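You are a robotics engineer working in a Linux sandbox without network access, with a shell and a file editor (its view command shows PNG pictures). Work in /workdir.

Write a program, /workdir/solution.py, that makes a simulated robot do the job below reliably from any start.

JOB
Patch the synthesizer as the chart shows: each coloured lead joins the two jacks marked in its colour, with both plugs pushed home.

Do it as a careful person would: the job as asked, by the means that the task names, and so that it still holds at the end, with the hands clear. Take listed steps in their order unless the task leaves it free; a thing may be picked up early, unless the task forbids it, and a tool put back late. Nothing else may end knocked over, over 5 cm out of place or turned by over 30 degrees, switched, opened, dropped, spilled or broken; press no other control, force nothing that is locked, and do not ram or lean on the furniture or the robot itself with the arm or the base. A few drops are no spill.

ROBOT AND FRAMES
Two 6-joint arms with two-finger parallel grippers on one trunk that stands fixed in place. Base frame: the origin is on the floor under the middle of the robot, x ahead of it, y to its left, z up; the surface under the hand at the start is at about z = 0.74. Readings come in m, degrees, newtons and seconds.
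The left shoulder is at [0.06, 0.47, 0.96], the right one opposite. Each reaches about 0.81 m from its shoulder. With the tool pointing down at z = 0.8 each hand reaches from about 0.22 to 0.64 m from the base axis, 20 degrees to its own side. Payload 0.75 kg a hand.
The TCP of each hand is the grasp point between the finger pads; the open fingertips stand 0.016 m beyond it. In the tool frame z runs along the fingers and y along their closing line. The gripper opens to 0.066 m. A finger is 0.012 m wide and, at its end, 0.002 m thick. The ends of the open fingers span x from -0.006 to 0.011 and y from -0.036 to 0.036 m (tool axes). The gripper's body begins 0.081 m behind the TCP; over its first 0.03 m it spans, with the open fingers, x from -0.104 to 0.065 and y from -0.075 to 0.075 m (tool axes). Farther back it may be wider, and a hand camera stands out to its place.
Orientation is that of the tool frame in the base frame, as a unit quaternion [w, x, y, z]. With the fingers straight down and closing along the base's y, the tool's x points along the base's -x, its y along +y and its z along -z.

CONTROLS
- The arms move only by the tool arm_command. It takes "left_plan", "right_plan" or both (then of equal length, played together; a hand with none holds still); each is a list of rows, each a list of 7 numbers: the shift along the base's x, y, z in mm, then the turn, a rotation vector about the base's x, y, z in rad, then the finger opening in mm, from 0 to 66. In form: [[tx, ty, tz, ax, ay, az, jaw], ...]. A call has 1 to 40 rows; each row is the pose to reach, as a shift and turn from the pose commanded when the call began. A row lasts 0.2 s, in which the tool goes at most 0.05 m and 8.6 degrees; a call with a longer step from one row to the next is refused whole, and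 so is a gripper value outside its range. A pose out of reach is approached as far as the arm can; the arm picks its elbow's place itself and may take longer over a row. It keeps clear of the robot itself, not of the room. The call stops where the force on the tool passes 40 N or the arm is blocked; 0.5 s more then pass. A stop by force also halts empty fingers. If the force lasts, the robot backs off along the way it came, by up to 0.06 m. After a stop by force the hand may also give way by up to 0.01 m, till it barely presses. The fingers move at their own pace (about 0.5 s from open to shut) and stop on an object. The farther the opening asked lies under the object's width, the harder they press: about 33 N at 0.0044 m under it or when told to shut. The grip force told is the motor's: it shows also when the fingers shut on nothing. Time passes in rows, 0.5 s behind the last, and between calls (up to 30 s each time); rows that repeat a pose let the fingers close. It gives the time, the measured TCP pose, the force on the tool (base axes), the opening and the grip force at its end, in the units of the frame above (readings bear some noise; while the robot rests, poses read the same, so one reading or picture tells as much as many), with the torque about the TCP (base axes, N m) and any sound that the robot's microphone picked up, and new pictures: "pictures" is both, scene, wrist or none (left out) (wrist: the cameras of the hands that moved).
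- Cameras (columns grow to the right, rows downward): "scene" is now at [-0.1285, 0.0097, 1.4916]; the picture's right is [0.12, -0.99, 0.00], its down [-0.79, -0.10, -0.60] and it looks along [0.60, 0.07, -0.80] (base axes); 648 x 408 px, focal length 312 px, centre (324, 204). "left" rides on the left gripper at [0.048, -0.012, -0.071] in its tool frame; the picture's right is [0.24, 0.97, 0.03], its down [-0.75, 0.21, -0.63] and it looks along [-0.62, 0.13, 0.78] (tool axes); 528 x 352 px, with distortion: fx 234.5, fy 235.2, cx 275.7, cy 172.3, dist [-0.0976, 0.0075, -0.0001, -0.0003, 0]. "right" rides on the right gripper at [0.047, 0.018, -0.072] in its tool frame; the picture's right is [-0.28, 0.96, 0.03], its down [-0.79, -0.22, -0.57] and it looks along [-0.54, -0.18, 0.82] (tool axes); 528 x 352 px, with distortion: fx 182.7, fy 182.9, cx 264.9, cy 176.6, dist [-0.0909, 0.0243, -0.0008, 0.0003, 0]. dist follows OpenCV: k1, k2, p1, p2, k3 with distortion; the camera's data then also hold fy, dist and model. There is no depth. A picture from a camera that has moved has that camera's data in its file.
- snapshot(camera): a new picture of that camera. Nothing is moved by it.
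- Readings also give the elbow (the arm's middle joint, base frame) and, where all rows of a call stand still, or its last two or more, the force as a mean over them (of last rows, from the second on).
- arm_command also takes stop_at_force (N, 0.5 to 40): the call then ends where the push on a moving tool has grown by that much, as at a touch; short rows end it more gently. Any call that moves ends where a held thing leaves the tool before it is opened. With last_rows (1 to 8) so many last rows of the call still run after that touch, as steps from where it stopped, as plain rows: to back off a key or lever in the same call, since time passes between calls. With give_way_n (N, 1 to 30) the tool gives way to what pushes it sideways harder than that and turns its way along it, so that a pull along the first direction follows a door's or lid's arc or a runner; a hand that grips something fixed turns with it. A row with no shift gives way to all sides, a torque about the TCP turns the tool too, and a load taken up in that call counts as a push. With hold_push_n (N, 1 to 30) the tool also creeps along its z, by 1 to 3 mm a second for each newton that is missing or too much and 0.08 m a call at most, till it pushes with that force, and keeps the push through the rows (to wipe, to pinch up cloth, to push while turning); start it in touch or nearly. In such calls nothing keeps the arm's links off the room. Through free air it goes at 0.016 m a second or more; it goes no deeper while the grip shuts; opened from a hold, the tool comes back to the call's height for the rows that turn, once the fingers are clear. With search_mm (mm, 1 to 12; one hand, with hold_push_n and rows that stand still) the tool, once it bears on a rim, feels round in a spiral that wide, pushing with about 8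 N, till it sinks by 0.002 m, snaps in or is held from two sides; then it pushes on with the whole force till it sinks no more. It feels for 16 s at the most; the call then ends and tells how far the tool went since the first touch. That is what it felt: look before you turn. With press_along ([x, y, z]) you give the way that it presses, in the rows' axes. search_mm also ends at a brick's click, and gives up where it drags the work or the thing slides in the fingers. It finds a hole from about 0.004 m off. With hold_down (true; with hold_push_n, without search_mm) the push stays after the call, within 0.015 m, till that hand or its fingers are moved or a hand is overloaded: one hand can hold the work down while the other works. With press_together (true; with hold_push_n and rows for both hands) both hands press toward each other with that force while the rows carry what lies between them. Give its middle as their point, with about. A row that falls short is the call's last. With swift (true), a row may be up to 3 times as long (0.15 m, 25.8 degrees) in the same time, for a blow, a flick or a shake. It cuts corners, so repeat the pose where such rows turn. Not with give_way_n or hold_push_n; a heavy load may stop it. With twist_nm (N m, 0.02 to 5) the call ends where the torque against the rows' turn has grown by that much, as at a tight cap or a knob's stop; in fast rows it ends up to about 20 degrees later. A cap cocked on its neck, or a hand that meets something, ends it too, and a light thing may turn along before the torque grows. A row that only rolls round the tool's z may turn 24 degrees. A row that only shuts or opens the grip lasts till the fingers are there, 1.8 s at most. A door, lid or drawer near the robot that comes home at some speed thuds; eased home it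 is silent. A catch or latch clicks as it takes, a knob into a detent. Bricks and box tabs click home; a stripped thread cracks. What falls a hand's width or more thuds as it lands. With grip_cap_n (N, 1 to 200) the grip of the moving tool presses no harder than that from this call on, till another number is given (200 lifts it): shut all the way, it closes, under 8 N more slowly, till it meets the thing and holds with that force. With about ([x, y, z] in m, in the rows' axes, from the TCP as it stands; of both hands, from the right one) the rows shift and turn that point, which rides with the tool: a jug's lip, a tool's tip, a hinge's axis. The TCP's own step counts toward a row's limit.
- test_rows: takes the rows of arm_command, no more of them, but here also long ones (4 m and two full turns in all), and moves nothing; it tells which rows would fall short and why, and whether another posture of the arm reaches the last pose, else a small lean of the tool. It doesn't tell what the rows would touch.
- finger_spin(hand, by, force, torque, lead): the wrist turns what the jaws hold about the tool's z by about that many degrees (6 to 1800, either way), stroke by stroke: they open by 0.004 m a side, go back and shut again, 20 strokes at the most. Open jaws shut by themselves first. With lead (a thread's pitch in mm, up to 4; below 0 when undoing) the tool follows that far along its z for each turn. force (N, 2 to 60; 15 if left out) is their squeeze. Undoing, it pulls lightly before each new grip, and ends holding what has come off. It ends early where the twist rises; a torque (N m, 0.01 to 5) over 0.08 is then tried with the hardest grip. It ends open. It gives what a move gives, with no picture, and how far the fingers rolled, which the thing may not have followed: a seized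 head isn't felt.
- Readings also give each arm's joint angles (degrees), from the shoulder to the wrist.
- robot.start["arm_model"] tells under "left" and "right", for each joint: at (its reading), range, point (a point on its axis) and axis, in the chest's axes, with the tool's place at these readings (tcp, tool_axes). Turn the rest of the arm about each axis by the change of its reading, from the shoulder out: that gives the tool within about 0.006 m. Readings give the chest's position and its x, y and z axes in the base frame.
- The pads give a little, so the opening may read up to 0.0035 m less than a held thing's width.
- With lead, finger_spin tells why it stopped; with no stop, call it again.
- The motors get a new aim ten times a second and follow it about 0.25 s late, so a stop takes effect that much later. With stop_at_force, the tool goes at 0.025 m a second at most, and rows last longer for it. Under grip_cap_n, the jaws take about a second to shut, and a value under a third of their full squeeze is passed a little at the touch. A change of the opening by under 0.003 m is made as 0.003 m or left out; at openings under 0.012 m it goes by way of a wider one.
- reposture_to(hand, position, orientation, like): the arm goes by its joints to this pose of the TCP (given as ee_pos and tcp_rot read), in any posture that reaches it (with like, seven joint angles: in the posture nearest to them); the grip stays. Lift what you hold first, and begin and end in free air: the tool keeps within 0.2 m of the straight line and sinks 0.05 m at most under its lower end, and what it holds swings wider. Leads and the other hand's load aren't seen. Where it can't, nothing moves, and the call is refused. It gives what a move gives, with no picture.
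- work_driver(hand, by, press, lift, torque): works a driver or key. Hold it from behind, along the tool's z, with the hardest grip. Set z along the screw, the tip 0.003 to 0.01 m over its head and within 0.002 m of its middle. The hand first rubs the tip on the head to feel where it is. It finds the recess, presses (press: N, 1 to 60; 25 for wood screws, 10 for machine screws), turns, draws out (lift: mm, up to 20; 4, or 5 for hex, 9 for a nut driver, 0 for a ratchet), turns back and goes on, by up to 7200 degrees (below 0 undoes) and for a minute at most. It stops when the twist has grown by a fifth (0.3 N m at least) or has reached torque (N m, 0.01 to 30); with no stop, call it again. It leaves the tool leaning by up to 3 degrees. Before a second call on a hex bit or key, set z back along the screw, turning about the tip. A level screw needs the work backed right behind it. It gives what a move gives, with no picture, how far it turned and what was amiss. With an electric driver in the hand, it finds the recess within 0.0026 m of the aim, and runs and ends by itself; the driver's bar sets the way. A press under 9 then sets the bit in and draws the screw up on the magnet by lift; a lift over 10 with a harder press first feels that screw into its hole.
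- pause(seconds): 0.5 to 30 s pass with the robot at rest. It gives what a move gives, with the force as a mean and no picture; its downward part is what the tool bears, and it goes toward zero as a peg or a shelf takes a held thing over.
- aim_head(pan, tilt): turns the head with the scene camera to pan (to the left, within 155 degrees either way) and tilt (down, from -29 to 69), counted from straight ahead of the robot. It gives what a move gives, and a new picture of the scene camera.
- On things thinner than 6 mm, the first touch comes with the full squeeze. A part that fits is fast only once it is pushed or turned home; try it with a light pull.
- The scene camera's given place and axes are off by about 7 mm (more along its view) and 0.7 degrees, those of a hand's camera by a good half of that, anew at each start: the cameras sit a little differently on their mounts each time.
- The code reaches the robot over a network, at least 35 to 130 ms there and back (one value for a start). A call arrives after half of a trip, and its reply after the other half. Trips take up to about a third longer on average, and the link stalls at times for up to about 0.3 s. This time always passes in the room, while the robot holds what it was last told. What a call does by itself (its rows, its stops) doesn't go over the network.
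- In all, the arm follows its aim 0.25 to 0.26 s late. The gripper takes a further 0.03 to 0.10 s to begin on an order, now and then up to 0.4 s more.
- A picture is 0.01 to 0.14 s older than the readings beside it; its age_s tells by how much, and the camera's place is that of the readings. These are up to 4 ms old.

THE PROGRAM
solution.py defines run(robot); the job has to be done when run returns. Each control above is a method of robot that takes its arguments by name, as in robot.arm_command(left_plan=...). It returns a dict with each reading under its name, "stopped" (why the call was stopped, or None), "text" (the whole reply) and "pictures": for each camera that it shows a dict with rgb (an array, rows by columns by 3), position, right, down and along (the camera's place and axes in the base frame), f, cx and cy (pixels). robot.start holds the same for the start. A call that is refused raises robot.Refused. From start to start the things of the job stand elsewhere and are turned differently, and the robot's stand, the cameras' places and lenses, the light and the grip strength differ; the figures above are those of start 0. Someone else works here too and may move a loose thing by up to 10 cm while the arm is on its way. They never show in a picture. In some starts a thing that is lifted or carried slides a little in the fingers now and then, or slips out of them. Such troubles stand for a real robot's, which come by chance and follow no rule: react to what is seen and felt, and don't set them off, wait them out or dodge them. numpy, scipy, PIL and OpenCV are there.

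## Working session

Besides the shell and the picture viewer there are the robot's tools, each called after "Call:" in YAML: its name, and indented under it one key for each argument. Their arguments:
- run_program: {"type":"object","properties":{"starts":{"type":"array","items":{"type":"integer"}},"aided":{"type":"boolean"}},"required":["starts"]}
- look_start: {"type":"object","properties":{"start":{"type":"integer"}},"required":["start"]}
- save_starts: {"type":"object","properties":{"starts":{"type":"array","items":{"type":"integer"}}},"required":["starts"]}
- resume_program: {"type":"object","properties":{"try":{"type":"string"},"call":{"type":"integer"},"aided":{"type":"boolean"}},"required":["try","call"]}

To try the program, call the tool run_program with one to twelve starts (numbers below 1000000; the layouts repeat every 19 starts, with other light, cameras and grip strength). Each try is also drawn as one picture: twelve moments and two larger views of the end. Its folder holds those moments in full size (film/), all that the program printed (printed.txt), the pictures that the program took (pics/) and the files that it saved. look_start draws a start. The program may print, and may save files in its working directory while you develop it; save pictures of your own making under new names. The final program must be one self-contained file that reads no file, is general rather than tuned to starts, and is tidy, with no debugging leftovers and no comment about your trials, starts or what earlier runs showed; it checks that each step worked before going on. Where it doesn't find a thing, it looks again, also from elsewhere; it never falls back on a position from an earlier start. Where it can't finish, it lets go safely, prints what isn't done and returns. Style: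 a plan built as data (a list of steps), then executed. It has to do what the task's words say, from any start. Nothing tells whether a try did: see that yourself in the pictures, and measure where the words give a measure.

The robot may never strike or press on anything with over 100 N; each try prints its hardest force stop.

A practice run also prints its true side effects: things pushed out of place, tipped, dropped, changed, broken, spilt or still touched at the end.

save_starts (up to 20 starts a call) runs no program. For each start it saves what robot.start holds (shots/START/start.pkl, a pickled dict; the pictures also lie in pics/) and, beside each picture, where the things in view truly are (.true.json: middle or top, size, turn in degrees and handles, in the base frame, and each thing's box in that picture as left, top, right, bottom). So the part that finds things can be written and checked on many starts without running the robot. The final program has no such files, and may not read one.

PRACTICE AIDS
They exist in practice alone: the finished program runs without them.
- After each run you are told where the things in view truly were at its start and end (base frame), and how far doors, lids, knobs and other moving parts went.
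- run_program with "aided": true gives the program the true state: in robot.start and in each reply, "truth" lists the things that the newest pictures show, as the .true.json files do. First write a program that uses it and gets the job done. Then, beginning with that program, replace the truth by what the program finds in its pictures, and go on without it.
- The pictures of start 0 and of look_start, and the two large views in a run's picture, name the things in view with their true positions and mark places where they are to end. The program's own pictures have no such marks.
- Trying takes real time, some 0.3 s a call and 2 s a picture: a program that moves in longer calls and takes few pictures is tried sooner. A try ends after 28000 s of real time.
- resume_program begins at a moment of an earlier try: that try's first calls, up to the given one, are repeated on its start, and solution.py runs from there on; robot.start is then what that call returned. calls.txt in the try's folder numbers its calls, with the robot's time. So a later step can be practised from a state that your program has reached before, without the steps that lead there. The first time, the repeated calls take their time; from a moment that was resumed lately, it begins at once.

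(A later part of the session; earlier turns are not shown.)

```bash
cd /workdir && cat src/plan.py; cat exp/full.py; cat sg.sh
```

```text
# ---------------------------------------------------------------------------------------------- the plan

Step = namedtuple("Step", "colour jacks later")    # join these jacks with this lead, and keep it off the later ones


def make_plan(pairs):
    """The steps, from right to left and from front to back. The left arm plugs in wherever it reaches, so the loops,
    which the right hand lays toward itself, stay behind the work."""
    def rank(colour):
        jacks = JACKS[list(pairs[colour])]
        return round(jacks.sum(axis=0) @ [1.2, 1, 0], 3), jacks[:, 1].min()

    order = sorted(pairs, key=rank)
    return [Step(colour, pairs[colour], [jack for other in order[i + 1:] for jack in pairs[other]]) for i, colour in enumerate(order)]


def assign(rig, step):
    """The arm that does a step's plugging, and its jacks: first the one toward the other arm."""
    def cost(arm):
        return sum(plan_seating(rig, arm, jack)[1] for jack in step.jacks) - 0.5 * arm.side

    worker = min(rig.arms, key=cost)
    return worker, sorted(step.jacks, key=lambda jack: rig.room.jacks[jack, 1] * worker.side)


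def advance(rig, step, worker, jacks, failures):
    """The next action that a step needs, going by what the hands hold, and its arguments; None once it is done."""
    helper, jacks = rig.other(worker), [jack for jack in jacks if jack not in rig.room.seated]
    if worker.hold is READY:
        aid = catch_other_end if len(jacks) == 2 else take_cable
        return (plug_in, worker, step.colour, jacks[0]) if helper.hold or failures[aid] > 4 else (aid, worker, step.colour)
    if helper.hold is BY_CABLE:
        return lay_cable, helper, step.later
    if not jacks:
        return None,
    if worker.hold and helper.hold:
        return let_go, worker, WIDE
    if helper.hold:
        return hand_over, helper, step.colour, READY, plan_seating(rig, worker, jacks[0])[0][1]
    if worker.hold:
        return hand_over, worker, step.colour, BY_PIN, PIN_SLANT
    if len(jacks) == 1 and failures[pick_up] > 1 + failures[unplug]:
        return unplug, worker, step.colour
    return pick_up, step.colour, worker


def attempt(action, *arguments):
    """Do an action, and tell whether it worked."""
    try:
        action(*arguments)
    except Trouble as trouble:
        print("Trouble:", trouble)
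        return False
    return True


def recover(rig):
    """After a trouble: note what the hands still hold, and take them back into free air."""
    for arm in rig.arms:
        if arm.hold and not arm.grips(arm.hold):
            attempt(let_go, rig, arm, 25)
        attempt(drop_cable, rig, arm)
        if arm.tool[2, 3] < rig.room.panel[2, 3] + 0.12 or arm.stuck:
            attempt(withdraw, rig, arm, 2)
        arm.aim_known, arm.stuck = arm.aim_known and not arm.stuck, False
        attempt(rig.fix_aim, arm)


def empty_hands(rig):
    if all(arm.hold for arm in rig.arms):
        attempt(let_go, rig, min(rig.arms, key=lambda arm: arm.tool[2, 3]), WIDE)
    for arm in rig.arms:
        if arm.hold and not attempt(put_down, rig, arm):
            attempt(let_go, rig, arm, WIDE)
            recover(rig)


def carry_out(rig, step):
    """Work on a step until both its plugs are in, or too much has gone wrong."""
    rig.room.lead, failures, (worker, jacks) = step.colour, Counter(), assign(rig, step)
    while sum(failures.values()) < 16 and failures[pick_up] < 6:
        action, *arguments = advance(rig, step, worker, jacks, failures)
        if action is None:
            return
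        rig.retries = failures[action]
        if action is unplug:
            failures[unplug], failures[catch_other_end] = failures[unplug] + 1, 1
        if not (attempt(action, rig, *arguments) and attempt(rig.check_holds)):
            failures[action] += 1
            recover(rig)
            if action is hand_over and failures[action] % 5 == 0:
                empty_hands(rig)
    empty_hands(rig)


def run(robot):
    rig, plan = Rig(robot), []
    try:
        survey_room(rig)
        plan = make_plan(study_chart(rig))
    except Trouble as trouble:
        print("Not done: no lead is patched, as", trouble)
    for step in plan + plan:    # the second round takes up what the first had to leave
        carry_out(rig, step)
    if plan and not attempt(travel, rig, {arm: parked(arm) for arm in rig.arms}):
        recover(rig)
    for step in plan:
        if any(jack not in rig.room.seated or jack in rig.room.loose for jack in step.jacks):
            print("Not done: the %s lead is not home in both its jacks" % step.colour)
import sys, time
def _f(x, k=1, n=1):
    return " ".join(("%%.%df" % n) % v for v in np.ravel(x) * k)
def _caller(d=2):
    f = sys._getframe(d)
    while f.f_code.co_name in ("feasible", "w", "<lambda>", "<genexpr>", "go", "reach", "<listcomp>"): f = f.f_back
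    return f.f_code.co_name
def _wrap(owner, name, after):
    d = owner if isinstance(owner, dict) else None
    f = d[name] if d else getattr(owner, name)
    def w(*a, **k):
        t0 = time.process_time(); r = f(*a, **k); after(_caller(), r, time.process_time() - t0, *a, **k); return r
    if d: d[name] = w
    else: setattr(owner, name, w)
VIEWS, FITS, G = {}, [], globals()
def _seen(who, v, dt, rig, arm=None):
    v.picture["n"] = PROXY.n
    VIEWS[PROXY.n] = dict(who=who if who != "shot" else _caller(4), cam=arm.hand if arm else "scene", place=v.place, tool=arm.tool if arm else None, jaw=arm.opening if arm else 0, colour=NOW[0],
                          picture={**v.picture, "rgb": cv2.imencode(".jpg", v.rgb, [cv2.IMWRITE_JPEG_QUALITY, 96, cv2.IMWRITE_JPEG_SAMPLING_FACTOR, cv2.IMWRITE_JPEG_SAMPLING_FACTOR_444])[1]})
def _fit(who, r, dt, shots, guess, spread, *a, **k):
    FITS.append(dict(who=who, n=[s.view.picture["n"] for s in shots], colour=shots[0].colour, guess=guess, spread=spread, plug=r[0], scores=r[1]))
    d = inverse(guess) @ r[0]
    if who != "fitted": note("  fit", who, _f(r[1], 1, 2), "d", _f(d[:3, 3], 1e3), "tilt", _f(d[:2, 2], 57.3))
def _min(who, r, dt, *a, **k):
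    if who not in ("plan_seating", "find_chart", "search_plug"): note("  opt", who, "%.1f" % r[1], _f(r[0], 1, 2) if len(r[0]) < 12 else "", "cpu %.1f" % dt)
def _move(who, r, dt, rig, paths, *a, **k):
    note("  mv", who, *["%s %s e %s F %s o %.1f" % (m.hand[0], _f(m.tool[:3, 3], 1e3, 0), _f((m.tool - m.kin.forward(p[-1]))[:3, 3], 1e3), _f(rig.reply[m.hand + "_force"], 1, 0), m.opening * 1e3) for m, p in paths.items()])
def _held(arm): return "held %s phi %.1f" % (_f(arm.held[:3, 3], 1e3), np.degrees(np.arctan2(arm.held[0, 2], arm.held[2, 2])))
NOW = [None]
_wrap(Rig, "look", _seen); _wrap(Rig, "look_round", _seen); _wrap(G, "find_plug", _fit); _wrap(G, "minimise", _min); _wrap(Rig, "move", _move)
_wrap(Rig, "grip", lambda who, r, dt, rig, arm, jaw: note("  grip", arm.hand[0], jaw, "%.1f" % (arm.opening * 1e3), "F", _f(rig.reply[arm.hand + "_force"], 1, 0)))
_wrap(G, "close_on", lambda who, r, dt, rig, arm, *a: note("  closed", _held(arm)))
_wrap(G, "sight_panel", lambda who, r, dt, v, panel, *a: note("  rings", who, r and len(r[1])))
_wrap(G, "watch_swing", lambda who, r, dt, rig, arm, c, p: note("  swing %.1f" % (r[1] * 1e3), _f(apply(inverse(p), r[0][:3, 3]), 1e3)))
def _tip(rig, p):
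    d = apply(p, UP * PIN_LENGTH * rig.room.size) - rig.room.jacks; return _f(d[np.argmin(length(d))], 1e3)
_wrap(G, "loose_plugs", lambda who, r, dt, *a: note("  loose", [(_f(p[:3, 3], 1e3, 0), round(s, 2)) for p, s in r]))
SEAT = [None]
def _st(): s = SEAT[0]; return _f(about(Z, -s.forward) @ s.tip, 1e3)
_wrap(Seating, "__init__", lambda who, r, dt, s, *a: SEAT.__setitem__(0, s))
def _aimed(who, r, dt, s, *a): note("  aim", _held(s.arm), "fix", _f(apply(s.fix, s.arm.tool[:3, 3]) - s.arm.tool[:3, 3], 1e3), "tip", _st())
_wrap(Seating, "take_aim", _aimed)
def _sh(who, r, dt, rig, arm, colour, *a):
    note("  held " + who, _f(r[0][:3, 3], 1e3), "lat %.1f slid %.1f" % (np.degrees(r[0][1, 2]), -1 if r[1] is None else r[1] * 1e3), _f(FITS[-1]["scores"], 1, 2))
    FITS[-1]["plug"] = arm.tool @ r[0]
_wrap(G, "see_held", _sh)
_wrap(G, "see_slant", lambda who, r, dt, rig, arm, *a: note("  slant", _held(arm), _f(FITS[-2]["scores"], 1, 2)))
def _stroked(who, r, dt, s, aside, h):
    note("  @", "dry" if h > 0 else "dip", _st(), "F", _f(s.rig.reply[s.arm.hand + "_force"], 1, 0))
def _missed(who, r, dt, s, n, *a):
    if who == "find_hole" and (n[-1] == 12 or s.tip[2] < -0.006):
        note("  @ deep", _st(), n[-1])
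        if s.tip[2] > -0.006: s.rig.look(s.arm)
def _laid(who, r, dt, rig, *a): rig.look_round()
_wrap(Seating, "press", _missed); _wrap(G, "lay_cable", lambda who, r, dt, rig, h, *a: rig.look(h))
_wrap(Seating, "stroke", _stroked)
_wrap(Seating, "press", lambda who, r, dt, s, n, *a: note("  @ press", n[-1], a, "SNAP" * s.rig.snapped, _st(), "lean", _f((about(Z, -s.forward) @ (s.fix @ s.arm.tool @ s.arm.held)[:3, 2])[:2], 57.3), "F", _f(s.rig.reply[s.arm.hand + "_force"], 1, 0)))
def _announce(name):
    f = G[name]
    def w(rig, *a, **k):
        note(name.upper(), *[getattr(x, "hand", x) for x in a if isinstance(x, (str, int, Arm))]); return f(rig, *a, **k)
    G[name] = w
for _n in ("pick_up", "hand_over", "catch_other_end", "plug_in", "recover", "show_plug", "put_down", "shed_cable", "take_cable", "lay_cable", "hang_anew", "unplug"): _announce(_n)
_advance = advance
def advance(rig, step, *a):
    NOW[0] = step.colour
    if step.colour in FORCE and rig.room.anchor is not None and rig.other(a[0]).hold is BY_PIN:
        FORCE.remove(step.colour); print("NOT a trouble: forced drop"); let_go(rig, rig.other(a[0]), WIDE); a[2][pick_up] = 2; overlook(rig)
    if TROUBLES[0] >= LIMIT: raise Exception("too many troubles")
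    for arm in rig.arms: arm.picture = {**arm.picture, "rgb": arm.picture["rgb"] * 0}
    rig.head_picture = {**rig.head_picture, "rgb": rig.head_picture["rgb"] * 0}; rig.reply = {**rig.reply, "pictures": None}
    checkpoint((rig, PLAN)); return _advance(rig, step, *a)
def main(robot, state):
    global PLAN
    try:
        if state:
            rig, PLAN = state; rig.retries = 0; [a.__dict__.update(stuck=False, gripped=a.held) for a in rig.arms]; PLAN = make_plan({s.colour: s.jacks for s in PLAN})
        else:
            rig = Rig(robot); survey_room(rig); PLAN = make_plan(study_chart(rig))
        rig.room.__dict__ = {**Room(None, None).__dict__, **rig.room.__dict__}
        todo = [s for s in PLAN if not all(j in rig.room.seated for j in s.jacks)][:LEADS]
        for step in todo * (1 if state else 2):
            carry_out(rig, step)
            if not all(j in rig.room.seated for j in step.jacks): print("GAVE UP", step.colour)
        overlook(rig)
        print("SEATED", len(rig.room.seated), rig.room.loose or "")
    finally:
        pickle.dump((VIEWS, FITS), open("views.pkl", "wb"))
_wrap(G, "search_lead", lambda who, r, dt, *a: note("  chosen %.1f" % r.cost, r.arm.hand, _f(r.plug[:3, 3], 1e3, 0), "entry", _f(r.entry, 1e3, 0), r.jaw))

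def _standing(who, r, dt, s): FITS[-1]["plug"] = s.arm.tool @ FITS[-1]["plug"]; note("  @ standing", r is not None and _f(about(Z, -s.forward) @ ((s.fix @ r)[:3, 3] - s.home[:3, 3]), 1e3), _f(FITS[-1]["scores"], 1, 2))
_wrap(Seating, "see_standing", _standing)
_wrap(G, "let_go", lambda who, r, dt, *a: who == "plug_in" and SEAT[0].see_standing())
_wrap(Seating, "push_home", lambda who, r, dt, s, *a: (s.see_standing(), r or print("NOT SNAPPED")))
_wrap(Seating, "pull_out", lambda who, r, dt, s: note("  pulled", r))
_wrap(Seating, "brush", lambda who, r, dt, s, *a: note("  @ brushed", _f(a, 1e3)))

TROUBLES = [0]
_wrap(G, "recover", lambda *a: TROUBLES.__setitem__(0, TROUBLES[0] + 1))
def _aimed2(who, r, dt, s): who == "unplug" and s.rig.look_round()
_wrap(Seating, "pull_out", _aimed2); _wrap(G, "lift_lead", lambda who, r, dt, rig, arm: who == "unplug" and rig.look_round())
def _traced(who, r, dt, shot, p, way):
    VIEWS[PROXY.n]["trace"] = r[0]; note("  trace %.2f" % r[1], _f(r[0][5] - p[5], 1e3))
_wrap(G, "trace_cable", _traced)
#!/bin/bash
r=$(printf %03d ${1%_*})_start${1#*_}; echo "== $1"
awk -v a=$2 -v b=$3 '/^\[/{n=substr($1,2)+0} n>=a&&n<=b' /workdir/runs/$r/out.txt | grep -v "CHECKP\|opt nearby\|opt trace\|>>\|${4:-XXX}" | sed 's/ t=[0-9]*\]//;s/^\[//;s/  */ /g;s/ cpu .*//;s/np.float64//g' | cut -c1-${W:-170}
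```

```bash
cd /workdir && ./sg.sh 40_75 340 480 "mv travel\|mv follow\|opt view_spot\|fit fit" | head -150
```

```text
== 40_75
347 PICK_UP purple left
352 rings track_panel 18
356 loose [('609 -69 753', (0.9)), ('648 -41 752', (0.86))]
356 opt plan_picks 27.8 1.06 -0.39 -0.63 -0.00 0.00
356 opt plan_picks 29.2 1.34 -0.66 0.02 -0.00 0.01
356 opt plan_picks 248.8 1.42 -0.87 0.00 -0.00 0.00
356 opt plan_picks 246.1 1.45 -0.89 -0.01 -0.00 0.00
360 loose []
365 loose [('612 -69 751', (0.49)), ('628 -65 777', (0.4))]
365 opt plan_picks 76.9 0.96 -0.40 -0.47 -0.01 0.00
365 opt plan_picks 87.4 1.19 -0.72 -0.01 -0.00 0.00
365 opt plan_picks 15.2 2.58 -0.50 0.24 -0.00 0.00
365 opt plan_picks 22.2 2.62 -0.73 0.02 0.00 0.00
369 loose []
369 opt travel 0.0
374 loose []
374 chosen 27.8 right 609 -69 753 entry 0 16.0
374 opt travel 0.2
376 mv pick_up r 588 -62 789 e 0.4 1.0 -0.9 F -9 -3 4 o 43.7
377 fit pick_up 0.73 d 0.3 -0.8 0.8 tilt 0.4 -0.7
378 mv pick_up r 593 -61 775 e 0.6 -0.1 -0.2 F -9 -4 4 o 43.7
379 fit pick_up 0.72 d 0.1 -0.0 -0.1 tilt -0.8 0.1
380 mv pick_up r 591 -60 775 e -0.8 1.2 -0.6 F 7 4 -6 o 16.0
381 mv pick_up r 597 -59 763 e -0.7 0.4 1.3 F -11 -6 4 o 16.0
382 grip r 0 0.0 F -6 -4 4
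383 grip r 16.0 16.0 F 3 2 1
384 mv close_on r 580 -63 811 e -0.3 -0.2 -1.9 F 9 5 -6 o 16.0
Trouble: the right hand got no good hold
384 RECOVER
385 mv withdraw l 266 381 890 e -0.9 -0.9 1.1 F 0 1 -5 o 66.1
386 mv withdraw l 265 377 918 e -0.2 -0.8 0.4 F -0 1 -4 o 66.1
387 mv withdraw r 572 -71 836 e -0.5 0.3 -0.9 F 8 6 -5 o 16.0
388 mv withdraw r 565 -78 861 e -0.5 0.8 -0.2 F 9 7 -5 o 16.0
388 PICK_UP purple left
393 rings track_panel 18
398 loose [('649 -42 752', (0.87)), ('611 -65 753', (0.78))]
398 opt plan_picks 267.4 1.27 -0.72 -0.29 -0.00 0.00
398 opt plan_picks 220.1 1.39 -0.86 0.01 0.00 0.01
398 opt plan_picks 27.0 1.11 -0.48 -0.49 -0.00 0.00
398 opt plan_picks 33.3 1.23 -0.65 -0.04 0.00 0.01
402 loose []
407 loose [('613 -64 753', (0.47)), ('650 -42 753', (0.41))]
407 opt plan_picks 35.7 1.02 -0.37 -0.60 -0.00 0.00
407 opt plan_picks 33.1 1.33 -0.69 -0.02 -0.00 0.01
407 opt plan_picks 250.8 1.32 -0.81 -0.01 -0.01 0.00
407 opt plan_picks 225.4 1.31 -0.80 -0.02 -0.00 0.01
411 loose []
411 opt travel 0.0
416 loose []
416 chosen 27.0 right 611 -65 753 entry 0 16.0
416 opt travel 0.2
419 mv pick_up r 586 -56 790 e 0.3 0.3 0.7 F -9 -6 3 o 44.1
420 fit pick_up 0.97 d -0.0 -0.9 0.6 tilt -0.5 0.2
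421 mv pick_up r 592 -54 775 e 0.2 -0.1 0.1 F -8 -7 4 o 44.1
422 fit pick_up 0.96 d 0.1 -0.1 0.1 tilt -1.2 -0.3
423 mv pick_up r 593 -53 777 e 1.4 0.5 2.6 F -7 -6 2 o 16.0
424 mv pick_up r 598 -51 764 e -0.3 0.7 1.6 F -8 -3 4 o 16.0
425 grip r 0 0.0 F -8 -6 4
426 grip r 16.0 16.0 F -0 1 0
427 mv close_on r 577 -58 807 e 0.2 -0.7 -1.9 F 10 6 -6 o 16.0
Trouble: the right hand got no good hold
427 RECOVER
428 mv withdraw l 267 383 893 e -0.7 -0.9 0.2 F -1 -0 -6 o 66.1
429 mv withdraw l 266 378 922 e -0.6 -1.9 0.3 F -0 1 -4 o 66.1
430 mv withdraw r 570 -66 831 e 0.1 -0.6 -2.2 F 10 6 -6 o 16.0
431 mv withdraw r 563 -76 855 e 0.5 -1.1 -1.2 F 8 6 -4 o 16.0
431 PICK_UP purple left
436 rings track_panel 18
441 loose [('609 -65 753', (0.95)), ('649 -47 753', (0.94))]
441 opt plan_picks 25.9 1.04 -0.42 -0.40 0.00 0.00
441 opt plan_picks 43.8 1.15 -0.65 0.03 -0.00 0.00
441 opt plan_picks 226.3 1.09 -0.51 -0.57 -0.01 0.00
441 opt plan_picks 246.5 1.29 -0.84 -0.02 -0.00 0.00
445 loose []
450 loose []
454 loose []
458 loose []
458 chosen 25.9 right 609 -65 753 entry 0 16.0
460 mv pick_up r 589 -52 790 e 0.4 0.4 0.3 F -8 -3 3 o 44.1
461 fit pick_up 0.97 d -0.2 -2.1 0.7 tilt -1.0 0.1
462 mv pick_up r 591 -50 775 e -1.3 1.1 0.4 F -9 -7 4 o 44.1
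463 fit pick_up 0.97 d -0.0 0.9 0.4 tilt -0.5 0.0
464 mv pick_up r 592 -50 775 e -1.0 0.6 0.7 F -10 -7 3 o 16.0
465 mv pick_up r 598 -51 763 e -0.5 -0.9 1.1 F -10 -6 5 o 16.0
466 grip r 0 0.0 F -5 -2 3
467 grip r 16.0 16.0 F -7 -4 2
468 mv close_on r 579 -53 807 e 0.1 -0.3 -2.8 F 10 7 -6 o 16.0
Trouble: the right hand got no good hold
468 RECOVER
469 mv withdraw l 265 375 872 e -0.1 -0.3 0.1 F -0 1 -5 o 66.1
470 mv withdraw l 264 369 899 e -0.5 -1.0 -0.3 F 0 2 -4 o 66.1
471 mv withdraw r 571 -59 832 e -0.4 1.5 -1.3 F 9 6 -6 o 16.0
472 mv withdraw r 564 -65 856 e -0.1 1.7 -1.6 F 9 7 -3 o 16.0
472 PICK_UP purple left
477 rings track_panel 17
```

```bash
cd /workdir && python vw.py 3 1 40_75:355,356,461,463 && cat vw.py | head -40; ls runs/040_start75/ runs/040_start75/film | head -40
```

```text
from dev import *; loadall()
# vw.py cols scale run:n,n,a-b ...   views with fits drawn (scale 'z' = zoom on the fits)
cols,s=int(sys.argv[1]),sys.argv[2];ims=[]
for spec in sys.argv[3:]:
    run,ns=spec.split(':');d=rundir(run) if run.isdigit() else '/workdir/runs/%03d_start%s'%(int(run.split('_')[0]),run.split('_')[1])
    V,F=pickle.load(open(d+'/views.pkl','rb'))
    for t in ns.split(','):
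        if t=='last': sel=[max(V)]
        elif t[0].isdigit(): a,b=(t.split('-')*2)[:2];sel=[n for n in V if int(a)<=n<=int(b)]
        else: sel=[n for n in V if V[n]['who']==t]
        for n in sel:
            e=V[n];v=View({**e['picture'],'rgb':cv2.imdecode(e['picture']['rgb'],1)},e['place']);fs=[f for f in F if n in f['n']]
            lab='%s:%d %s %s '%(run,n,e['cam'][0],e['who'][:9])+' '.join('%.2f'%f['scores'][f['n'].index(n)] for f in fs[-4:])
            if s=='z':
                if fs: ims.append(drawplug(v,fs[-1]['plug'],1.0,256,lab))
                continue
            im=v.rgb;k=float(s);flip=im.shape[0]==352
            if flip: M=np.array([[-k,0,527*k],[0,-k,351*k]])
            else: c=v.project([.5,.06,.79]);M=np.array([[1.6*k,0,k*(264-1.6*c[0])],[0,1.6*k,k*(176-1.6*c[1])]])
            im=cv2.warpAffine(im,M,(int(528*k),int(352*k)),flags=cv2.INTER_CUBIC)
            for f in fs:
                P=outline(v.eye,f['plug'][None,:3,3],f['plug'][None,:3,2],1.0,MARKS)[0][0]
                for q in v.project(P)@M[:,:2].T+M[:,2]: cv2.circle(im,tuple(int(x) for x in q),0,(0,255,255),-1)
            if 'trace' in e:
                for q in v.project(e['trace'])@M[:,:2].T+M[:,2]: cv2.circle(im,tuple(int(x) for x in q),0,(0,255,255),-1)
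            cv2.putText(im,lab,(4,13),0,.42,(255,255,0),1);ims.append(im)
grid(ims,cols)
runs/040_start75/:
calls.txt
film
film.png
log.pkl
out.txt
pics
printed.txt
solution.py
state_347.bin
state_388.bin
state_431.bin
state_472.bin
views.pkl

runs/040_start75/film:
00_0s.png
01_39s.png
02_64s.png
03_108s.png
04_157s.png
05_230s.png
06_290s.png
07_404s.png
08_538s.png
09_642s.png
10_706s.png
11_785s.png
```

View /workdir/v/a.png

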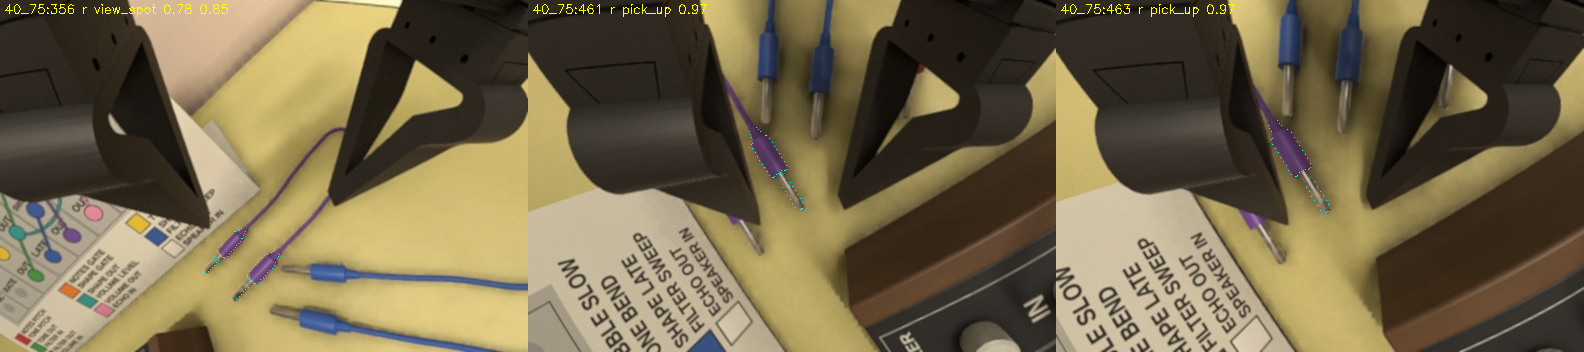

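```bash
cd /workdir && cat src/room.py
```

```text
# ---------------------------------------------------------------------------------------------- keeping clear

def finger_balls():
    """Balls that fill a shut finger: x, y, z, radius."""
    balls = []
    for back in (0.001, 0.005, 0.011, 0.019, 0.03, 0.044, 0.06):
        radius = 0.001 + 0.125 * back
        for x in np.linspace(-0.002 - 0.535 * back + radius, 0.008 + 0.293 * back - radius, 3):
            balls.append((x, 0.25 * back, 0.016 - back, radius))
    return np.array(balls)


FINGER = finger_balls()
ROUGH_FINGER = np.array([(3, 2, 8, 8), (0, 7, -12, 16), (-4, 14, -45, 28)]) / 1000
HAND = np.array([(49, 0, -72, 22), (30, 0, -95, 20), (-45, 0, -108, 24), (-82, 0, -107, 29), (0, 0, -135, 35),
                 (0, 0, -170, 32)] + [(0, y, -100, 27) for y in (-54, -18, 18, 54)]) / 1000
CROSSBAR = -0.115 * UP
PLUG_BALLS = np.array([(0, 0, -19, 6.6), (0, 0, -6, 6.6), (0, 0, 11, 3), (0, 0, 25, 3)]) / 1000
PLATFORM_EDGE, PLATFORM_TOP, WALLS = 0.20, 0.835, 0.66
CABLE_BEND, LOOP_HEIGHT = 0.022, 0.1
LEGS = (0.131, 0.161)    # free cable between a hand that holds its middle and the first plug, and the second
UNBEARABLE = 60          # the cost of a posture at which it is not taken


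def arm_balls(arm, q, jaw, rough):
    """Centres, radii and wished clearances of balls that fill an arm from the elbow on; if rough, with its plug."""
    elbow, wrist, tool = arm.kin.chain(q)
    finger, hand = (ROUGH_FINGER if rough else FINGER) + [0, jaw / 2000, 0, 0], HAND.copy()
    hand[:2, 1] = arm.mount[1, 3]
    local = np.vstack([finger, finger * [1, -1, 1, 1], hand])
    if rough and arm.hold:
        local = np.vstack([local, np.column_stack([apply(arm.held, PLUG_BALLS[:, :3]), PLUG_BALLS[:, 3]])])
    forearm = wrist[:, None] + np.linspace(0, 0.8, 5)[:, None] * (elbow - wrist)[:, None]
    wished = np.clip(0.0025 - 0.11 * local[:, 2], 0.001, 0.015)
    return np.hstack([apply(tool, local[:, :3]), forearm]), np.r_[local[:, 3], [0.038] * 5], np.r_[wished, [0.015] * 5]


def hanging(plug, size):
    """Points along a lead that hangs from a plug; the last two are the other plug's front face and tip."""
    tail = -plug[..., :3, 2]
    along = np.r_[0.02, 0.045, 0.07, 0.1, 0.14, 0.18, 0.22, 0.26, CABLE_LENGTH + np.cumsum([0, TAIL_LENGTH, PIN_LENGTH]) * size]
    first = np.arccos(np.clip(-tail[..., 2:], -1, 1))
    angle = 4 * np.arctan(np.tan(first / 4) * np.exp(-along / CABLE_BEND))
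    out = 2 * CABLE_BEND * (np.sin(first / 2) - np.sin(angle / 2))
    drop = along - 2 * CABLE_BEND * (np.cos(angle / 2) - np.cos(first / 2))
    return (apply(plug, -UP * TAIL_LENGTH * size)[..., None, :]
            + out[..., None] * unit(tail * LEVEL)[..., None, :] - drop[..., None] * UP)


def slack(first, last, cable=CABLE_LENGTH):
    """How much of a length of cable is to spare between two poses that it leaves against their z."""
    chord = last[..., :3, 3] - first[..., :3, 3]
    bends = sum(1 - np.sqrt(0.501 - 0.5 * dot(unit(chord), axis)) for axis in (first[..., :3, 2], -last[..., :3, 2]))
    return cable - length(chord) - 2 * CABLE_BEND * bends


def leg_slacks(tails, middle):
    """The same for the stretches from the plugs' tails to the cable's middle."""
    return [slack(*leg) for leg in zip(tails, (middle @ pose(about(X, np.pi)), middle), LEGS)]


def spanning(*tails):
    """Points between which the cable runs from one plug's tail to the other's: taut, and sagging."""
    share = np.linspace(0.1, 0.9, 7)[:, None]
    first, last = (apply(tail, -UP * CABLE_BEND)[..., None, :] for tail in tails)
    taut = first + share * (last - first)
    return np.hstack([taut, taut - UP * share * (1 - share) * np.sqrt(np.maximum(slack(*tails), 0))[:, None, None]])


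def least_share(points, radii, wished, others, other_radii, other_wished):
    """The least clearance between two sets of balls, as a share of the wished one."""
    squares = dot(points, points)[..., None] + dot(others, others)[:, None] - 2 * points @ others.swapaxes(1, 2)
    return ((np.sqrt(np.abs(squares)) - np.add.outer(radii, other_radii)) / np.add.outer(wished, other_wished)).min(axis=(1, 2))


def nearness(share):
    """The cost of a clearance that is this share of the wished one."""
    return 4 * np.clip(1 - share, 0, 1) ** 2 + 25 * np.log1p(np.maximum(0.3 - share, 0))


def from_nearest(points, places):
    """Level distance from points to the nearest of some places."""
    if not len(places):
        return np.ones(points.shape[:-1])
    places, points = np.array(places)[:, :2], points[..., :2]
    return np.sqrt(np.abs(dot(points, points) + (dot(places, places) - 2 * points @ places.T).min(axis=-1)))


class Room:
    """The synthesizer with the plugs in it, the chart and the table."""

    def __init__(self, panel, size):
        self.panel, self.size = panel, size
        self.chart, self.chart_size = None, 1.0
        self.lead = None          # the colour at hand
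        self.seated = {}          # jack: colour
        self.loose = set()        # jacks whose plugs did not snap home
        self.tries = Counter()    # jack: failed tries
        self.loops = []           # places in the panel's frame over which cables were laid

    @property
    def ends(self):
        """The jacks that hold the lead at hand."""
        return [jack for jack, colour in self.seated.items() if colour == self.lead]

    @property
    def anchor(self):
        """The jack that holds one end of the lead at hand, while its other end is still out."""
        return self.ends[0] if len(self.ends) == 1 else None

    @property
    def table(self):
        return self.panel[2, 3] - CASE_HEIGHT * self.size

    @property
    def jacks(self):
        return apply(self.panel, JACKS * self.size)

    def home(self, jack, forward=0.0):
        """The pose of a plug that is pushed home."""
        return pose(leaning(forward, 0), self.jacks[jack])

    def tail(self, plug):
        return plug @ pose(position=-UP * TAIL_LENGTH * self.size)

    def chart_gap(self, points):
        return box_gap(apply(inverse(self.chart), points) / self.chart_size, [0, -CHART_SIDE, -0.1], [CHART_HEIGHT, CHART_SIDE, 0])

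    def gap(self, points):
        """Distance from points to the nearest hard thing but the table."""
        local = apply(inverse(self.panel), points) / self.size
        case = box_gap(local, [CASE_FRONT, -CASE_SIDE, -1], [CASE_BACK, CASE_SIDE, 0])
        knobs = box_gap(local, KNOBS[-1] - [0.01, 0.01, 1], KNOBS[0] + [0.01, 0.01, 0.02])
        plugs = box_gap(np.stack([from_nearest(local, JACKS[list(self.seated)]), local[..., 2]], -1), -1, [BODY_RADIUS, 0.03])
        chart, platform = self.chart_gap(points), box_gap(points[..., ::2], -1, [PLATFORM_EDGE, PLATFORM_TOP])
        return np.min([self.size * np.min([case, knobs, plugs], axis=0), chart, platform, WALLS - np.abs(points[..., 1])], axis=0)

    def loop_gap(self, points):
        """Distance from points to the space that the cables of the seated plugs may fill; a hand in it may get hooked."""
        local = apply(inverse(self.panel), points)
        return np.maximum(from_nearest(local, [*JACKS[list(self.seated)] * self.size, *self.loops]) - 0.045, local[..., 2] - LOOP_HEIGHT)

    def shows_table(self, eye, points, panel_too):
        """Which points on the table are not hidden from an eye by the chart (or the synthesizer)."""
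        def crossing(plane, size):
            start, ends = apply(inverse(plane), eye), apply(inverse(plane), points)
            return (start + (ends - start) * start[2] / (start[2] - ends[..., 2:]))[..., :2] / size

        clear = box_gap(crossing(self.chart, self.chart_size), [0, -CHART_SIDE], [CHART_HEIGHT, CHART_SIDE]) > 0.003
        case = box_gap(crossing(self.panel, self.size), [CASE_FRONT - 0.03, -CASE_SIDE], [CASE_BACK, CASE_SIDE]) < 0
        return clear & ~(case & panel_too)


def arm_crowding(room, arm, q, jaw, wary=0.0, wading=0.014):
    """How near rows of joint angles bring an arm to its limits and to things. `wary` (m) wishes more room;
    `wading` (m) is how deep it may go into the loops at little cost."""
    points, radii, wished = arm_balls(arm, q, jaw, wary)
    gaps = np.minimum(room.gap(points), points[..., 2] - room.table) - radii
    bulk = radii > (0.015 if jaw > 30 else 0.019)
    return (arm.kin.strain(q) + nearness((gaps / (wished + wary)).min(axis=1)) + excess(-gaps.min(axis=1), 0.005, 0.002)
            + excess((radii[bulk] - room.loop_gap(points[:, bulk])).max(axis=1), -wary / 2, wading))


def crowding(rig, postures, jaws=None, wary=0.0, fixed=None):
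    """The same for postures {arm: joint angles}, with the lead and with the other arm, which stays (or is at `fixed`)."""
    room, cost, shapes, tools = rig.room, 0.0, {}, {}
    for arm in rig.arms:
        q = np.atleast_2d(postures.get(arm, arm.q if fixed is None else fixed))
        jaw = (jaws or {}).get(arm, max(arm.jaw, arm.opening * 1000))
        points, radii, wished = arm_balls(arm, q, jaw, wary)
        shapes[arm], tools[arm] = (points, radii, wished + 0.001 + wary / 2), arm.kin.forward(q)
        if arm in postures:
            cost = cost + arm_crowding(room, arm, q, jaw, wary)
    if np.min(length(shapes[rig.arms[0]][0][:, 0] - shapes[rig.arms[1]][0][:, 0])) < 0.45:
        cost = cost + nearness(least_share(*shapes[rig.arms[0]], *shapes[rig.arms[1]]))
    plugs = {arm: tools[arm] @ arm.held for arm in rig.arms if arm.hold}
    middles = [plugs.pop(arm) for arm in rig.arms if arm.hold is BY_CABLE]
    tails = [room.tail(plug) for plug in [*map(room.home, room.ends), *plugs.values()]][:2]
    if middles:
        return cost + sum(excess(-spare, -0.02, 0.008) for spare in leg_slacks(tails, middles[0]))
    if plugs and len(tails) > 1:
        cable = spanning(*tails)
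        snag = sum(excess(-length(cable - apply(tools[arm], arm.mount[:3, 3])[:, None]).min(axis=1), -0.075, 0.015) for arm in rig.arms)
        return cost + 6 * np.log1p(snag / 6) + excess(-slack(*tails), -0.025, 0.015)
    for arm, plug in plugs.items():
        lead = hanging(plug, room.size)
        lead[..., 2] = np.maximum(lead[..., 2], room.table)
        gaps, cable = np.minimum(room.gap(lead), room.loop_gap(lead)).min(axis=1), lead[:, :None if wary else -3]
        cost = cost + (arm in postures) * np.log1p(excess(-gaps, -0.02 - wary / 2, 0.012))
        cost = cost + 0.3 * nearness(least_share(cable, [CABLE_RADIUS], [0.008], *shapes[rig.other(arm)]))
    return cost


def follow(rig, paths, speed):
    """Move along paths. A hand that sets out from among the loops stops on its way, to feel whether one has hooked on it."""
    stops = set()
    for arm, path in paths.items():
        points, radii, _ = arm_balls(arm, np.vstack([arm.q, path]), arm.jaw, False)
        points, radii = points[:, radii > 0.019], radii[radii > 0.019]
        gaps = rig.room.loop_gap(points[0]) - radii
        gone = length(points[1:] - points[0])[:, gaps.argmin()] * (gaps.min() < 0.03)
        stops |= {np.argmax(gone > way) + 1 for way in (0.06, 0.12, 0.18) if gone.max() > way + 0.03} | {len(path)}
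    for first, last in zip([0] + sorted(stops), sorted(stops)):
        rig.move({arm: path[first:last] for arm, path in paths.items()}, speed)
        rig.check_holds()
        for arm, path in paths.items():
            arm.stuck = length((arm.kin.forward(path[last - 1]) - arm.tool)[:3, 3]) > 0.016
            if arm.stuck:
                raise Trouble("something holds the %s arm back" % arm.hand)


def travel(rig, goals, speed=0.2):
    """Take arms to joint angles {arm: angles} together, on a curve that keeps clear of things."""
    arms, share = list(goals), np.linspace(0, 1, 19)[1:, None]
    bows = np.hstack([3 * share * (1 - share) ** 2, 3 * share ** 2 * (1 - share)])

    def curves(values):
        bulges = values.reshape(-1, len(arms), 2, 6)
        return {arm: arm.q + share * (goals[arm] - arm.q) + bows @ bulges[:, i] for i, arm in enumerate(arms)}

    def along(values, wary=0.02):
        return crowding(rig, {arm: q.reshape(-1, 6) for arm, q in curves(values).items()}, wary=wary).reshape(len(values), -1)

    values = np.zeros(12 * len(arms))
    costs = along(values[None])[0]
    if np.any(costs > 1 + np.maximum(costs[0] * (1 - 4 * share[:, 0] ** 2), costs[-1] * (1 - 4 * (1 - share[:, 0]) ** 2))):
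        for spread in (0.3, 0.6, 1.0):
            values = minimise(lambda v: along(v).mean(axis=1) + 0.075 / spread * dot(v, v), values, [spread] * len(values), 150, 7)[0]
            if along(values[None], 0.0).max() < 20 + max(crowding(rig, {arm: arm.q for arm in arms}), crowding(rig, goals)):
                break
        else:
            raise Trouble("there is no clear way for the %s arm" % arms[0].hand)
    follow(rig, {arm: q[0] for arm, q in curves(values[None]).items()}, speed)


def feasible(rig, cost, centres, spread, count=600, rounds=8):
    """The values that cost least; after a failure, others that cost little more."""
    whim, phases = 0.4 * min(rig.retries, 3), DICE.uniform(0, 2 * np.pi, len(spread))
    values, least = minimise(lambda v: cost(v) + whim * np.cos(v / spread + phases).sum(axis=1), centres, spread, count, rounds)
    if least > UNBEARABLE:
        raise Trouble("no posture of the arms was found")
    return values


def nearby(rig, arm, tool, play):
    """Joint angles for a tool pose, or for one about `play` (m) from it that is easier to reach."""
    spread = np.repeat([12 * play, play], 3)

    def cost(v):
        q = arm.kin.solve(nudged(tool, v))
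        return arm_crowding(rig.room, arm, q, arm.jaw) + 4 * length(v / spread) ** 2 + length(q - arm.q) ** 2

    return arm.kin.solve(nudged(tool, minimise(cost, np.zeros(6), spread, 200, 6)[0]))


def shed_cable(rig, arm):
    """Tip the side of a hand at which a cable pulls toward that pull, so that the cable slides off. Gives the way of the pull."""
    tool = arm.tool
    force, moment = (np.array(rig.reply[arm.hand + name]) @ tool[:3, :3] for name in ("_force", "_moment"))
    outward, pull = unit(np.cross(UP, moment - np.cross(CROSSBAR, force))), unit(arm.force - 5 * UP)
    hook, wish = apply(tool, CROSSBAR + 0.06 * outward), unit(pull + 0.3 * DICE.normal(size=3))

    def postures(v):
        return arm.kin.solve(pose(turn(v[..., :3]), hook + v[..., 3:] + pull * 0.015) @ shifted(tool, -hook))

    def cost(v):
        return (crowding(rig, {arm: postures(v)}, wary=0.01) + arm.kin.strain(postures(v / 2)) + (length(v[:, 3:]) / 0.01) ** 2
                + 40 * (1 - turn(v[:, :3]) @ tool[:3, :3] @ outward @ wish) ** 2 + length(postures(v) - arm.q) ** 2)

    values = minimise(cost, np.zeros(6), [0.5, 0.5, 0.5, 0.01, 0.01, 0.01])[0]
    rig.move({arm: postures(np.outer([0, 0.25, 0.5, 0.75, 1], values))}, 0.08, free=False)
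    return pull


def withdraw(rig, arm, steps):
    """Raise a hand step by step as far as its lead allows, feeling whether a cable has hooked on it."""
    way, free = unit(5 * UP - arm.force if arm.stuck else UP - arm.tool[:3, 2] * LEVEL * 0.6), 0
    for _ in range(steps + 8):
        goal = nearby(rig, arm, shifted(arm.tool, 0.028 * way), 0.003)
        if (arm.hold or arm.stuck) and crowding(rig, {arm: goal}) > crowding(rig, {arm: arm.q}) + 3:
            return
        rig.move({arm: [goal]}, 0.08, free=False)
        free += 1
        if dot((arm.kin.forward(goal) - arm.tool)[:3, 3], way) > 0.008 and dot(arm.force, way) < -6:
            way, free, arm.stuck = -shed_cable(rig, arm), 0, True
        elif free == steps:
            return
    raise Trouble("a cable holds the %s hand back" % arm.hand)


def parked(arm):
    return arm.kin.solve(pose(leaning(-0.2 * arm.side, 0.35), [0.37, 0.42 * arm.side, 1.12]))
```

```bash
cd /workdir && cat src/arm.py; cat exp/harness.py | head -80
```

```text
# ---------------------------------------------------------------------------------------------- the arms

STIFFNESS = np.array([45.0, 215.0, 220.0, 55.0, 88.0, 15.0])     # N m per rad that a joint lags its aim
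STICTION = np.radians([0.31, 0.53, 0.39, 0.09, 0.07, 0.27])       # lag at which a joint begins to move
SAG = np.array([0.0, 0.64, 0.62, 0.73, 0.78, 0.0])               # share of the arm's weight that makes it sag
WIDE = 66.0


class Arm:
    """One arm: where it truly is, what it holds, and the aims that bring its soft, sticky joints to a place."""

    def __init__(self, hand, start):
        self.hand, self.side = hand, 1 if hand == "left" else -1
        self.kin = Kinematics(start["arm_model"][hand], pose(np.array(start["chest axes"]).T, start["chest position"]))
        self.offset, self.way, self.lag_error = np.zeros(6), np.zeros(6), np.zeros((2, 6))
        self.jaw, self.tint, self.stuck = WIDE, Tint(), False
        self.hold, self.held = None, None    # the kind of hold on a plug, and that plug's pose in the tool's frame
        self.gripped = None                  # that pose as the fingers shut
        self.picture = start["pictures"][hand]
        self.update(start)
        self.told_mount = self.mount = inverse(self.kin.forward(self.reading)) @ View(self.picture).told
        self.guess_aim()

    def update(self, reply):
        joints = self.kin.read(reply[self.hand + "_joint angles"])
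        tool = self.kin.forward(joints)
        axes, pivots = self.kin.axes(joints)
        slope = np.cross(axes, tool[:3, 3] - pivots).T
        self.reading = joints + np.linalg.pinv(slope, 0.05) @ (reply[self.hand + "_ee_pos"] - tool[:3, 3])
        self.opening, self.force = reply[self.hand + "_opening"], np.array(reply[self.hand + "_force"])

    def guess_aim(self):
        self.aim, self.aim_known = self.kin.forward(self.reading), False

    @property
    def q(self):
        return self.reading + self.offset

    @property
    def tool(self):
        return self.kin.forward(self.q)

    @property
    def view(self):
        return View(self.picture, self.tool @ self.mount)

    def grips(self, hold):
        """Whether the shut fingers stand as far apart as they do in this hold."""
        return max(hold.width - 0.0048, 0.0009) < self.opening < hold.width + 0.0025

    def lag(self, q, way):
        """How far the aim has to lie beyond q for joints that arrive there going this way (-1, 0, 1)."""
        learnt = (self.lag_error[0] * (1 - way) + self.lag_error[1] * (1 + way)) / 2
        return -SAG * self.kin.weight(q) / STIFFNESS + way * STICTION + learnt

    def straight(self, *tools):
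        """Joint angles along straight lines through tool poses."""
        path = [self.q]
        for tool in tools:
            first = self.kin.forward(path[-1])
            change = np.r_[rotvec(tool[:3, :3] @ first[:3, :3].T), tool[:3, 3] - first[:3, 3]]
            count = 1 + int(max(length(change[:3]) / 0.1, length(change[3:]) / 0.015))
            path.extend(self.kin.solve(nudged(first, np.outer(np.arange(1, count + 1) / count, change))))
        if self.kin.leeway(np.array(path[1:])).min() < -0.1 or np.abs(np.diff(path, axis=0)).max() > 1.0:
            raise Trouble("the %s arm cannot go straight there" % self.hand)
        return path[1:]

    def aims(self, path, loads):
        """The poses to command for joint angles and added joint torques."""
        aims, last = [], self.q
        for q, load in zip(path, loads):
            moving = np.abs(q - last) > 0.0012
            self.way = np.where(moving, np.sign(q - last), self.way if aims else 0.0)
            last = np.where(moving, q, last)
            aims.append(self.kin.forward(q - self.offset + self.lag(q, self.way) + load / STIFFNESS))
        return aims

    def row(self, aim):
        return np.r_[(aim[:3, 3] - self.aim[:3, 3]) * 1000, rotvec(aim[:3, :3] @ self.aim[:3, :3].T), self.jaw].tolist()

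    def learn_lag(self, goal):
        """After a free move, take up what the joints that moved fell short by."""
        short = goal - self.q
        for joint in np.nonzero((self.way != 0) & (np.abs(short) < 0.025))[0]:
            self.lag_error[int(self.way[joint] > 0), joint] += 0.08 * short[joint]
        self.lag_error = np.clip(self.lag_error, -0.015, 0.015)


class Rig:
    """Both arms and the head, with what is known of the room."""

    def __init__(self, robot):
        self.robot, self.reply = robot, robot.start
        self.arms = [Arm(hand, robot.start) for hand in ("left", "right")]
        self.head_picture, self.head_error, self.head_tint = robot.start["pictures"]["scene"], pose(), Tint()
        self.room, self.snapped = None, False
        self.retries = 0    # how often the action at hand has failed

    def call(self, control, **arguments):
        try:
            self.reply = getattr(self.robot, control)(**arguments)
        except self.robot.Refused as refusal:
            raise Trouble("%s was refused: %s" % (control, refusal))
        for arm in self.arms:
            arm.update(self.reply)
        self.snapped |= "snap" in str(self.reply.get("heard"))
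        return self.reply

    def check_holds(self):
        for arm in self.arms:
            if arm.hold and not arm.grips(arm.hold):
                raise Trouble("the %s hand has lost its hold" % arm.hand)

    def other(self, arm):
        return self.arms[arm is self.arms[0]]

    @property
    def scene(self):
        view = View(self.head_picture)
        return view.at(view.told @ self.head_error)

    def look_round(self):
        self.head_picture = self.robot.snapshot(camera="scene")["pictures"]["scene"]
        return self.scene

    def look(self, arm):
        arm.picture = self.robot.snapshot(camera=arm.hand)["pictures"][arm.hand]
        return arm.view

    def shot(self, arm, colour, part=WHOLE, favour=KNOWN):
        return Shot(self.look(arm), arm.tint, colour, self.room.size, part, favour)

    def fix_aim(self, arm):
        """In free air: give the arm an aim in absolute terms, so that it is known exactly."""
        if not arm.aim_known:
            aim = arm.kin.forward(arm.reading + arm.lag(arm.q, np.zeros(6)))
            self.call("reposture_to", hand=arm.hand, position=aim[:3, 3].tolist(),
                      orientation=np.roll(Rotation.from_matrix(aim[:3, :3]).as_quat(), 1).tolist(),
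                      like=list(self.reply[arm.hand + "_joint angles"]))
            arm.aim, arm.aim_known = aim, True

    def command(self, aims):
        """Send one aim a row to each of the given arms."""
        plans = {arm.hand + "_plan": [arm.row(aim) for aim in aims[arm]] for arm in aims}
        steps = np.diff(list(plans.values()), axis=1, prepend=0)
        reply = self.call("arm_command", swift=bool(np.any((length(steps[..., :3]) > 48) | (length(steps[..., 3:6]) > 0.145))), **plans)
        hitch = reply["stopped"] or ("out of reach" in reply["text"] and "out of reach")
        for arm in aims:
            arm.aim = aims[arm][-1]
            if hitch:
                arm.stuck = arm.hand in hitch
                arm.guess_aim()
        if hitch:
            raise Trouble("a move was stopped: %s" % hitch)

    def play(self, paths, loads=0.0):
        """Take arms through one set of joint angles a row."""
        count = max(len(path) for path in paths.values())
        for first in range(0, count, 40):
            part = slice(first, first + 40)
            self.command({arm: arm.aims(path[part], np.broadcast_to(loads, (count, 6))[part]) for arm, path in paths.items()})

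    def move(self, paths, speed=0.2, free=True):
        """Take arms along equally many joint waypoints, easing in and out; `speed` is the top speed in m/s."""
        corners = np.array([np.vstack([arm.q, path]) for arm, path in paths.items()]).swapaxes(0, 1)
        dense = np.vstack([corners[:1]] + [np.linspace(a, b, 2 + int(np.abs(b - a).max() / 0.1))[1:]
                                           for a, b in zip(corners, corners[1:])]).swapaxes(0, 1)
        steps = np.diff([arm.kin.forward(joints) for arm, joints in zip(paths, dense)], axis=1)
        spin = min(0.55, 0.15 + 4 * speed)
        clock = np.r_[0, np.cumsum(1e-6 + np.max([length(steps[..., :3, 3]) / speed,
                                                  length(length(steps[..., :3, :3])) / np.sqrt(2) / spin,
                                                  np.abs(np.diff(dense, axis=1)).max(axis=2) / (1.3 * spin)], axis=(0, 1)))]
        count = int(np.ceil(clock[-1] / 0.2)) + 2
        pace = np.minimum(1, np.minimum(np.arange(1, count + 1) / 2, np.arange(count, 0, -1) / 3 - 0.2))
        times = np.cumsum(pace) / pace.sum() * clock[-1]
        self.play({arm: np.column_stack([np.interp(times, clock, joint) for joint in joints.T])
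                   for arm, joints in zip(paths, dense)})
        for arm, path in paths.items():
            if free and arm.aim_known:
                arm.learn_lag(path[-1])

    def go(self, arm, *tools, speed=0.06, free=True):
        self.move({arm: arm.straight(*tools)}, speed, free)

    def grip(self, arm, jaw):
        arm.jaw = float(jaw)
        self.command({arm: [arm.aim]})


# ---------------------------------------------------------------- development harness
import pickle, builtins, traceback, base64, zlib, io
np.set_printoptions(precision=4, suppress=True, linewidth=200)
rad = np.radians
_out = open("out.txt", "w")
def print(*a, **k): builtins.print(*a, **k, file=_out, flush=True)
class _Pickler(pickle.Pickler):
    def persistent_id(self, o):
        if isinstance(o, Proxy): return "robot"
        if isinstance(o, Hold): return next(n for n in ("BY_PIN", "BY_BODY", "READY", "BY_CABLE") if globals()[n] is o)
        if isinstance(o, type) and globals().get(o.__name__) is o and o.__module__ == Proxy.__module__: return o.__name__
class _Unpickler(pickle.Unpickler):
    def persistent_load(self, p): return PROXY if p == "robot" else globals()[p]
def _dumps(o):
    b = io.BytesIO(); _Pickler(b).dump(o); return zlib.compress(b.getvalue(), 1)
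def checkpoint(state, tag=""):
    open("state_%d.bin" % PROXY.n, "wb").write(_dumps(state)); print("CHECKPOINT", PROXY.n, tag)
def keep(name, o):
    open("keep_%d_%s.bin" % (PROXY.n, name), "wb").write(_dumps(o))
def note(*a):
    print("[%d t=%.0f]" % (PROXY.n, PROXY.t), *a)
class Proxy:
    def __init__(self, robot):
        self.r = robot; self.start = robot.start; self.Refused = robot.Refused; self.log = []; self.n = RESUME_CALL * (robot.start['time'] > 0); self.t = 0; self.rig = None
    def __getattr__(self, name):
        f = getattr(self.r, name)
        def g(**kw):
            self.n += 1
            r = f(**kw)
            self.t = r.get("time", self.t)
            e = dict(r); e["pictures"] = {c: {**p, "rgb": zlib.crc32(np.ascontiguousarray(p["rgb"]).tobytes())} for c, p in (r.get("pictures") or {}).items()}
            self.log.append((self.n, name, kw, e))
            extra = [l for l in r.get("text", "").split("\n") if any(w in l for w in ("sound", "heard", "short", "stopp", "click", "thud"))]
            if extra: note("   >>", extra)
            return r
        return g
def run(robot):
    global PROXY
    PROXY = Proxy(robot)
    try:
        main(PROXY, _Unpickler(io.BytesIO(zlib.decompress(base64.b64decode(STATE)))).load() if STATE and PROXY.n else None)
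    except Exception:
        print("\n".join(l for l in traceback.format_exc().split("\n")[3:] if l.strip(" ~^"))); builtins.print("EXC")
    finally:
        pickle.dump(PROXY.log, open("log.pkl", "wb"))
def show(arm, goal=None, tag=""):
    t = arm.tool
    e = "" if goal is None else "err %s %s" % (((t - goal)[:3, 3] * 1000).round(1), np.degrees(rotvec(t[:3, :3] @ goal[:3, :3].T)).round(1))
    note(tag, arm.hand, t[:3, 3], e, "q", np.degrees(arm.q).round(), "F", arm.force, "open", arm.opening)
def grasp_on(plug,s,h,phi,depth=.009):
    a=plug[:3,2];h=unit(h-np.dot(h,a)*a)
    ax=frame(a*np.cos(phi)+h*np.sin(phi),a*np.sin(phi)-h*np.cos(phi))
    return pose(ax,plug[:3,3]+a*s-ax@[.002,0,depth])
def moved(T,d): return pose(T[:3,:3],T[:3,3]+d)
def pshow(tag,p,arm,sc=None):
    h=inverse(arm.tool)@p
    note(tag,np.round(sc,2) if sc else '',p[:3,3],p[:3,2],'in',arm.hand,(h[:3,3]*1e3).round(1),np.degrees([np.arctan2(h[0,2],h[2,2]),h[1,2]]).round(1))
```

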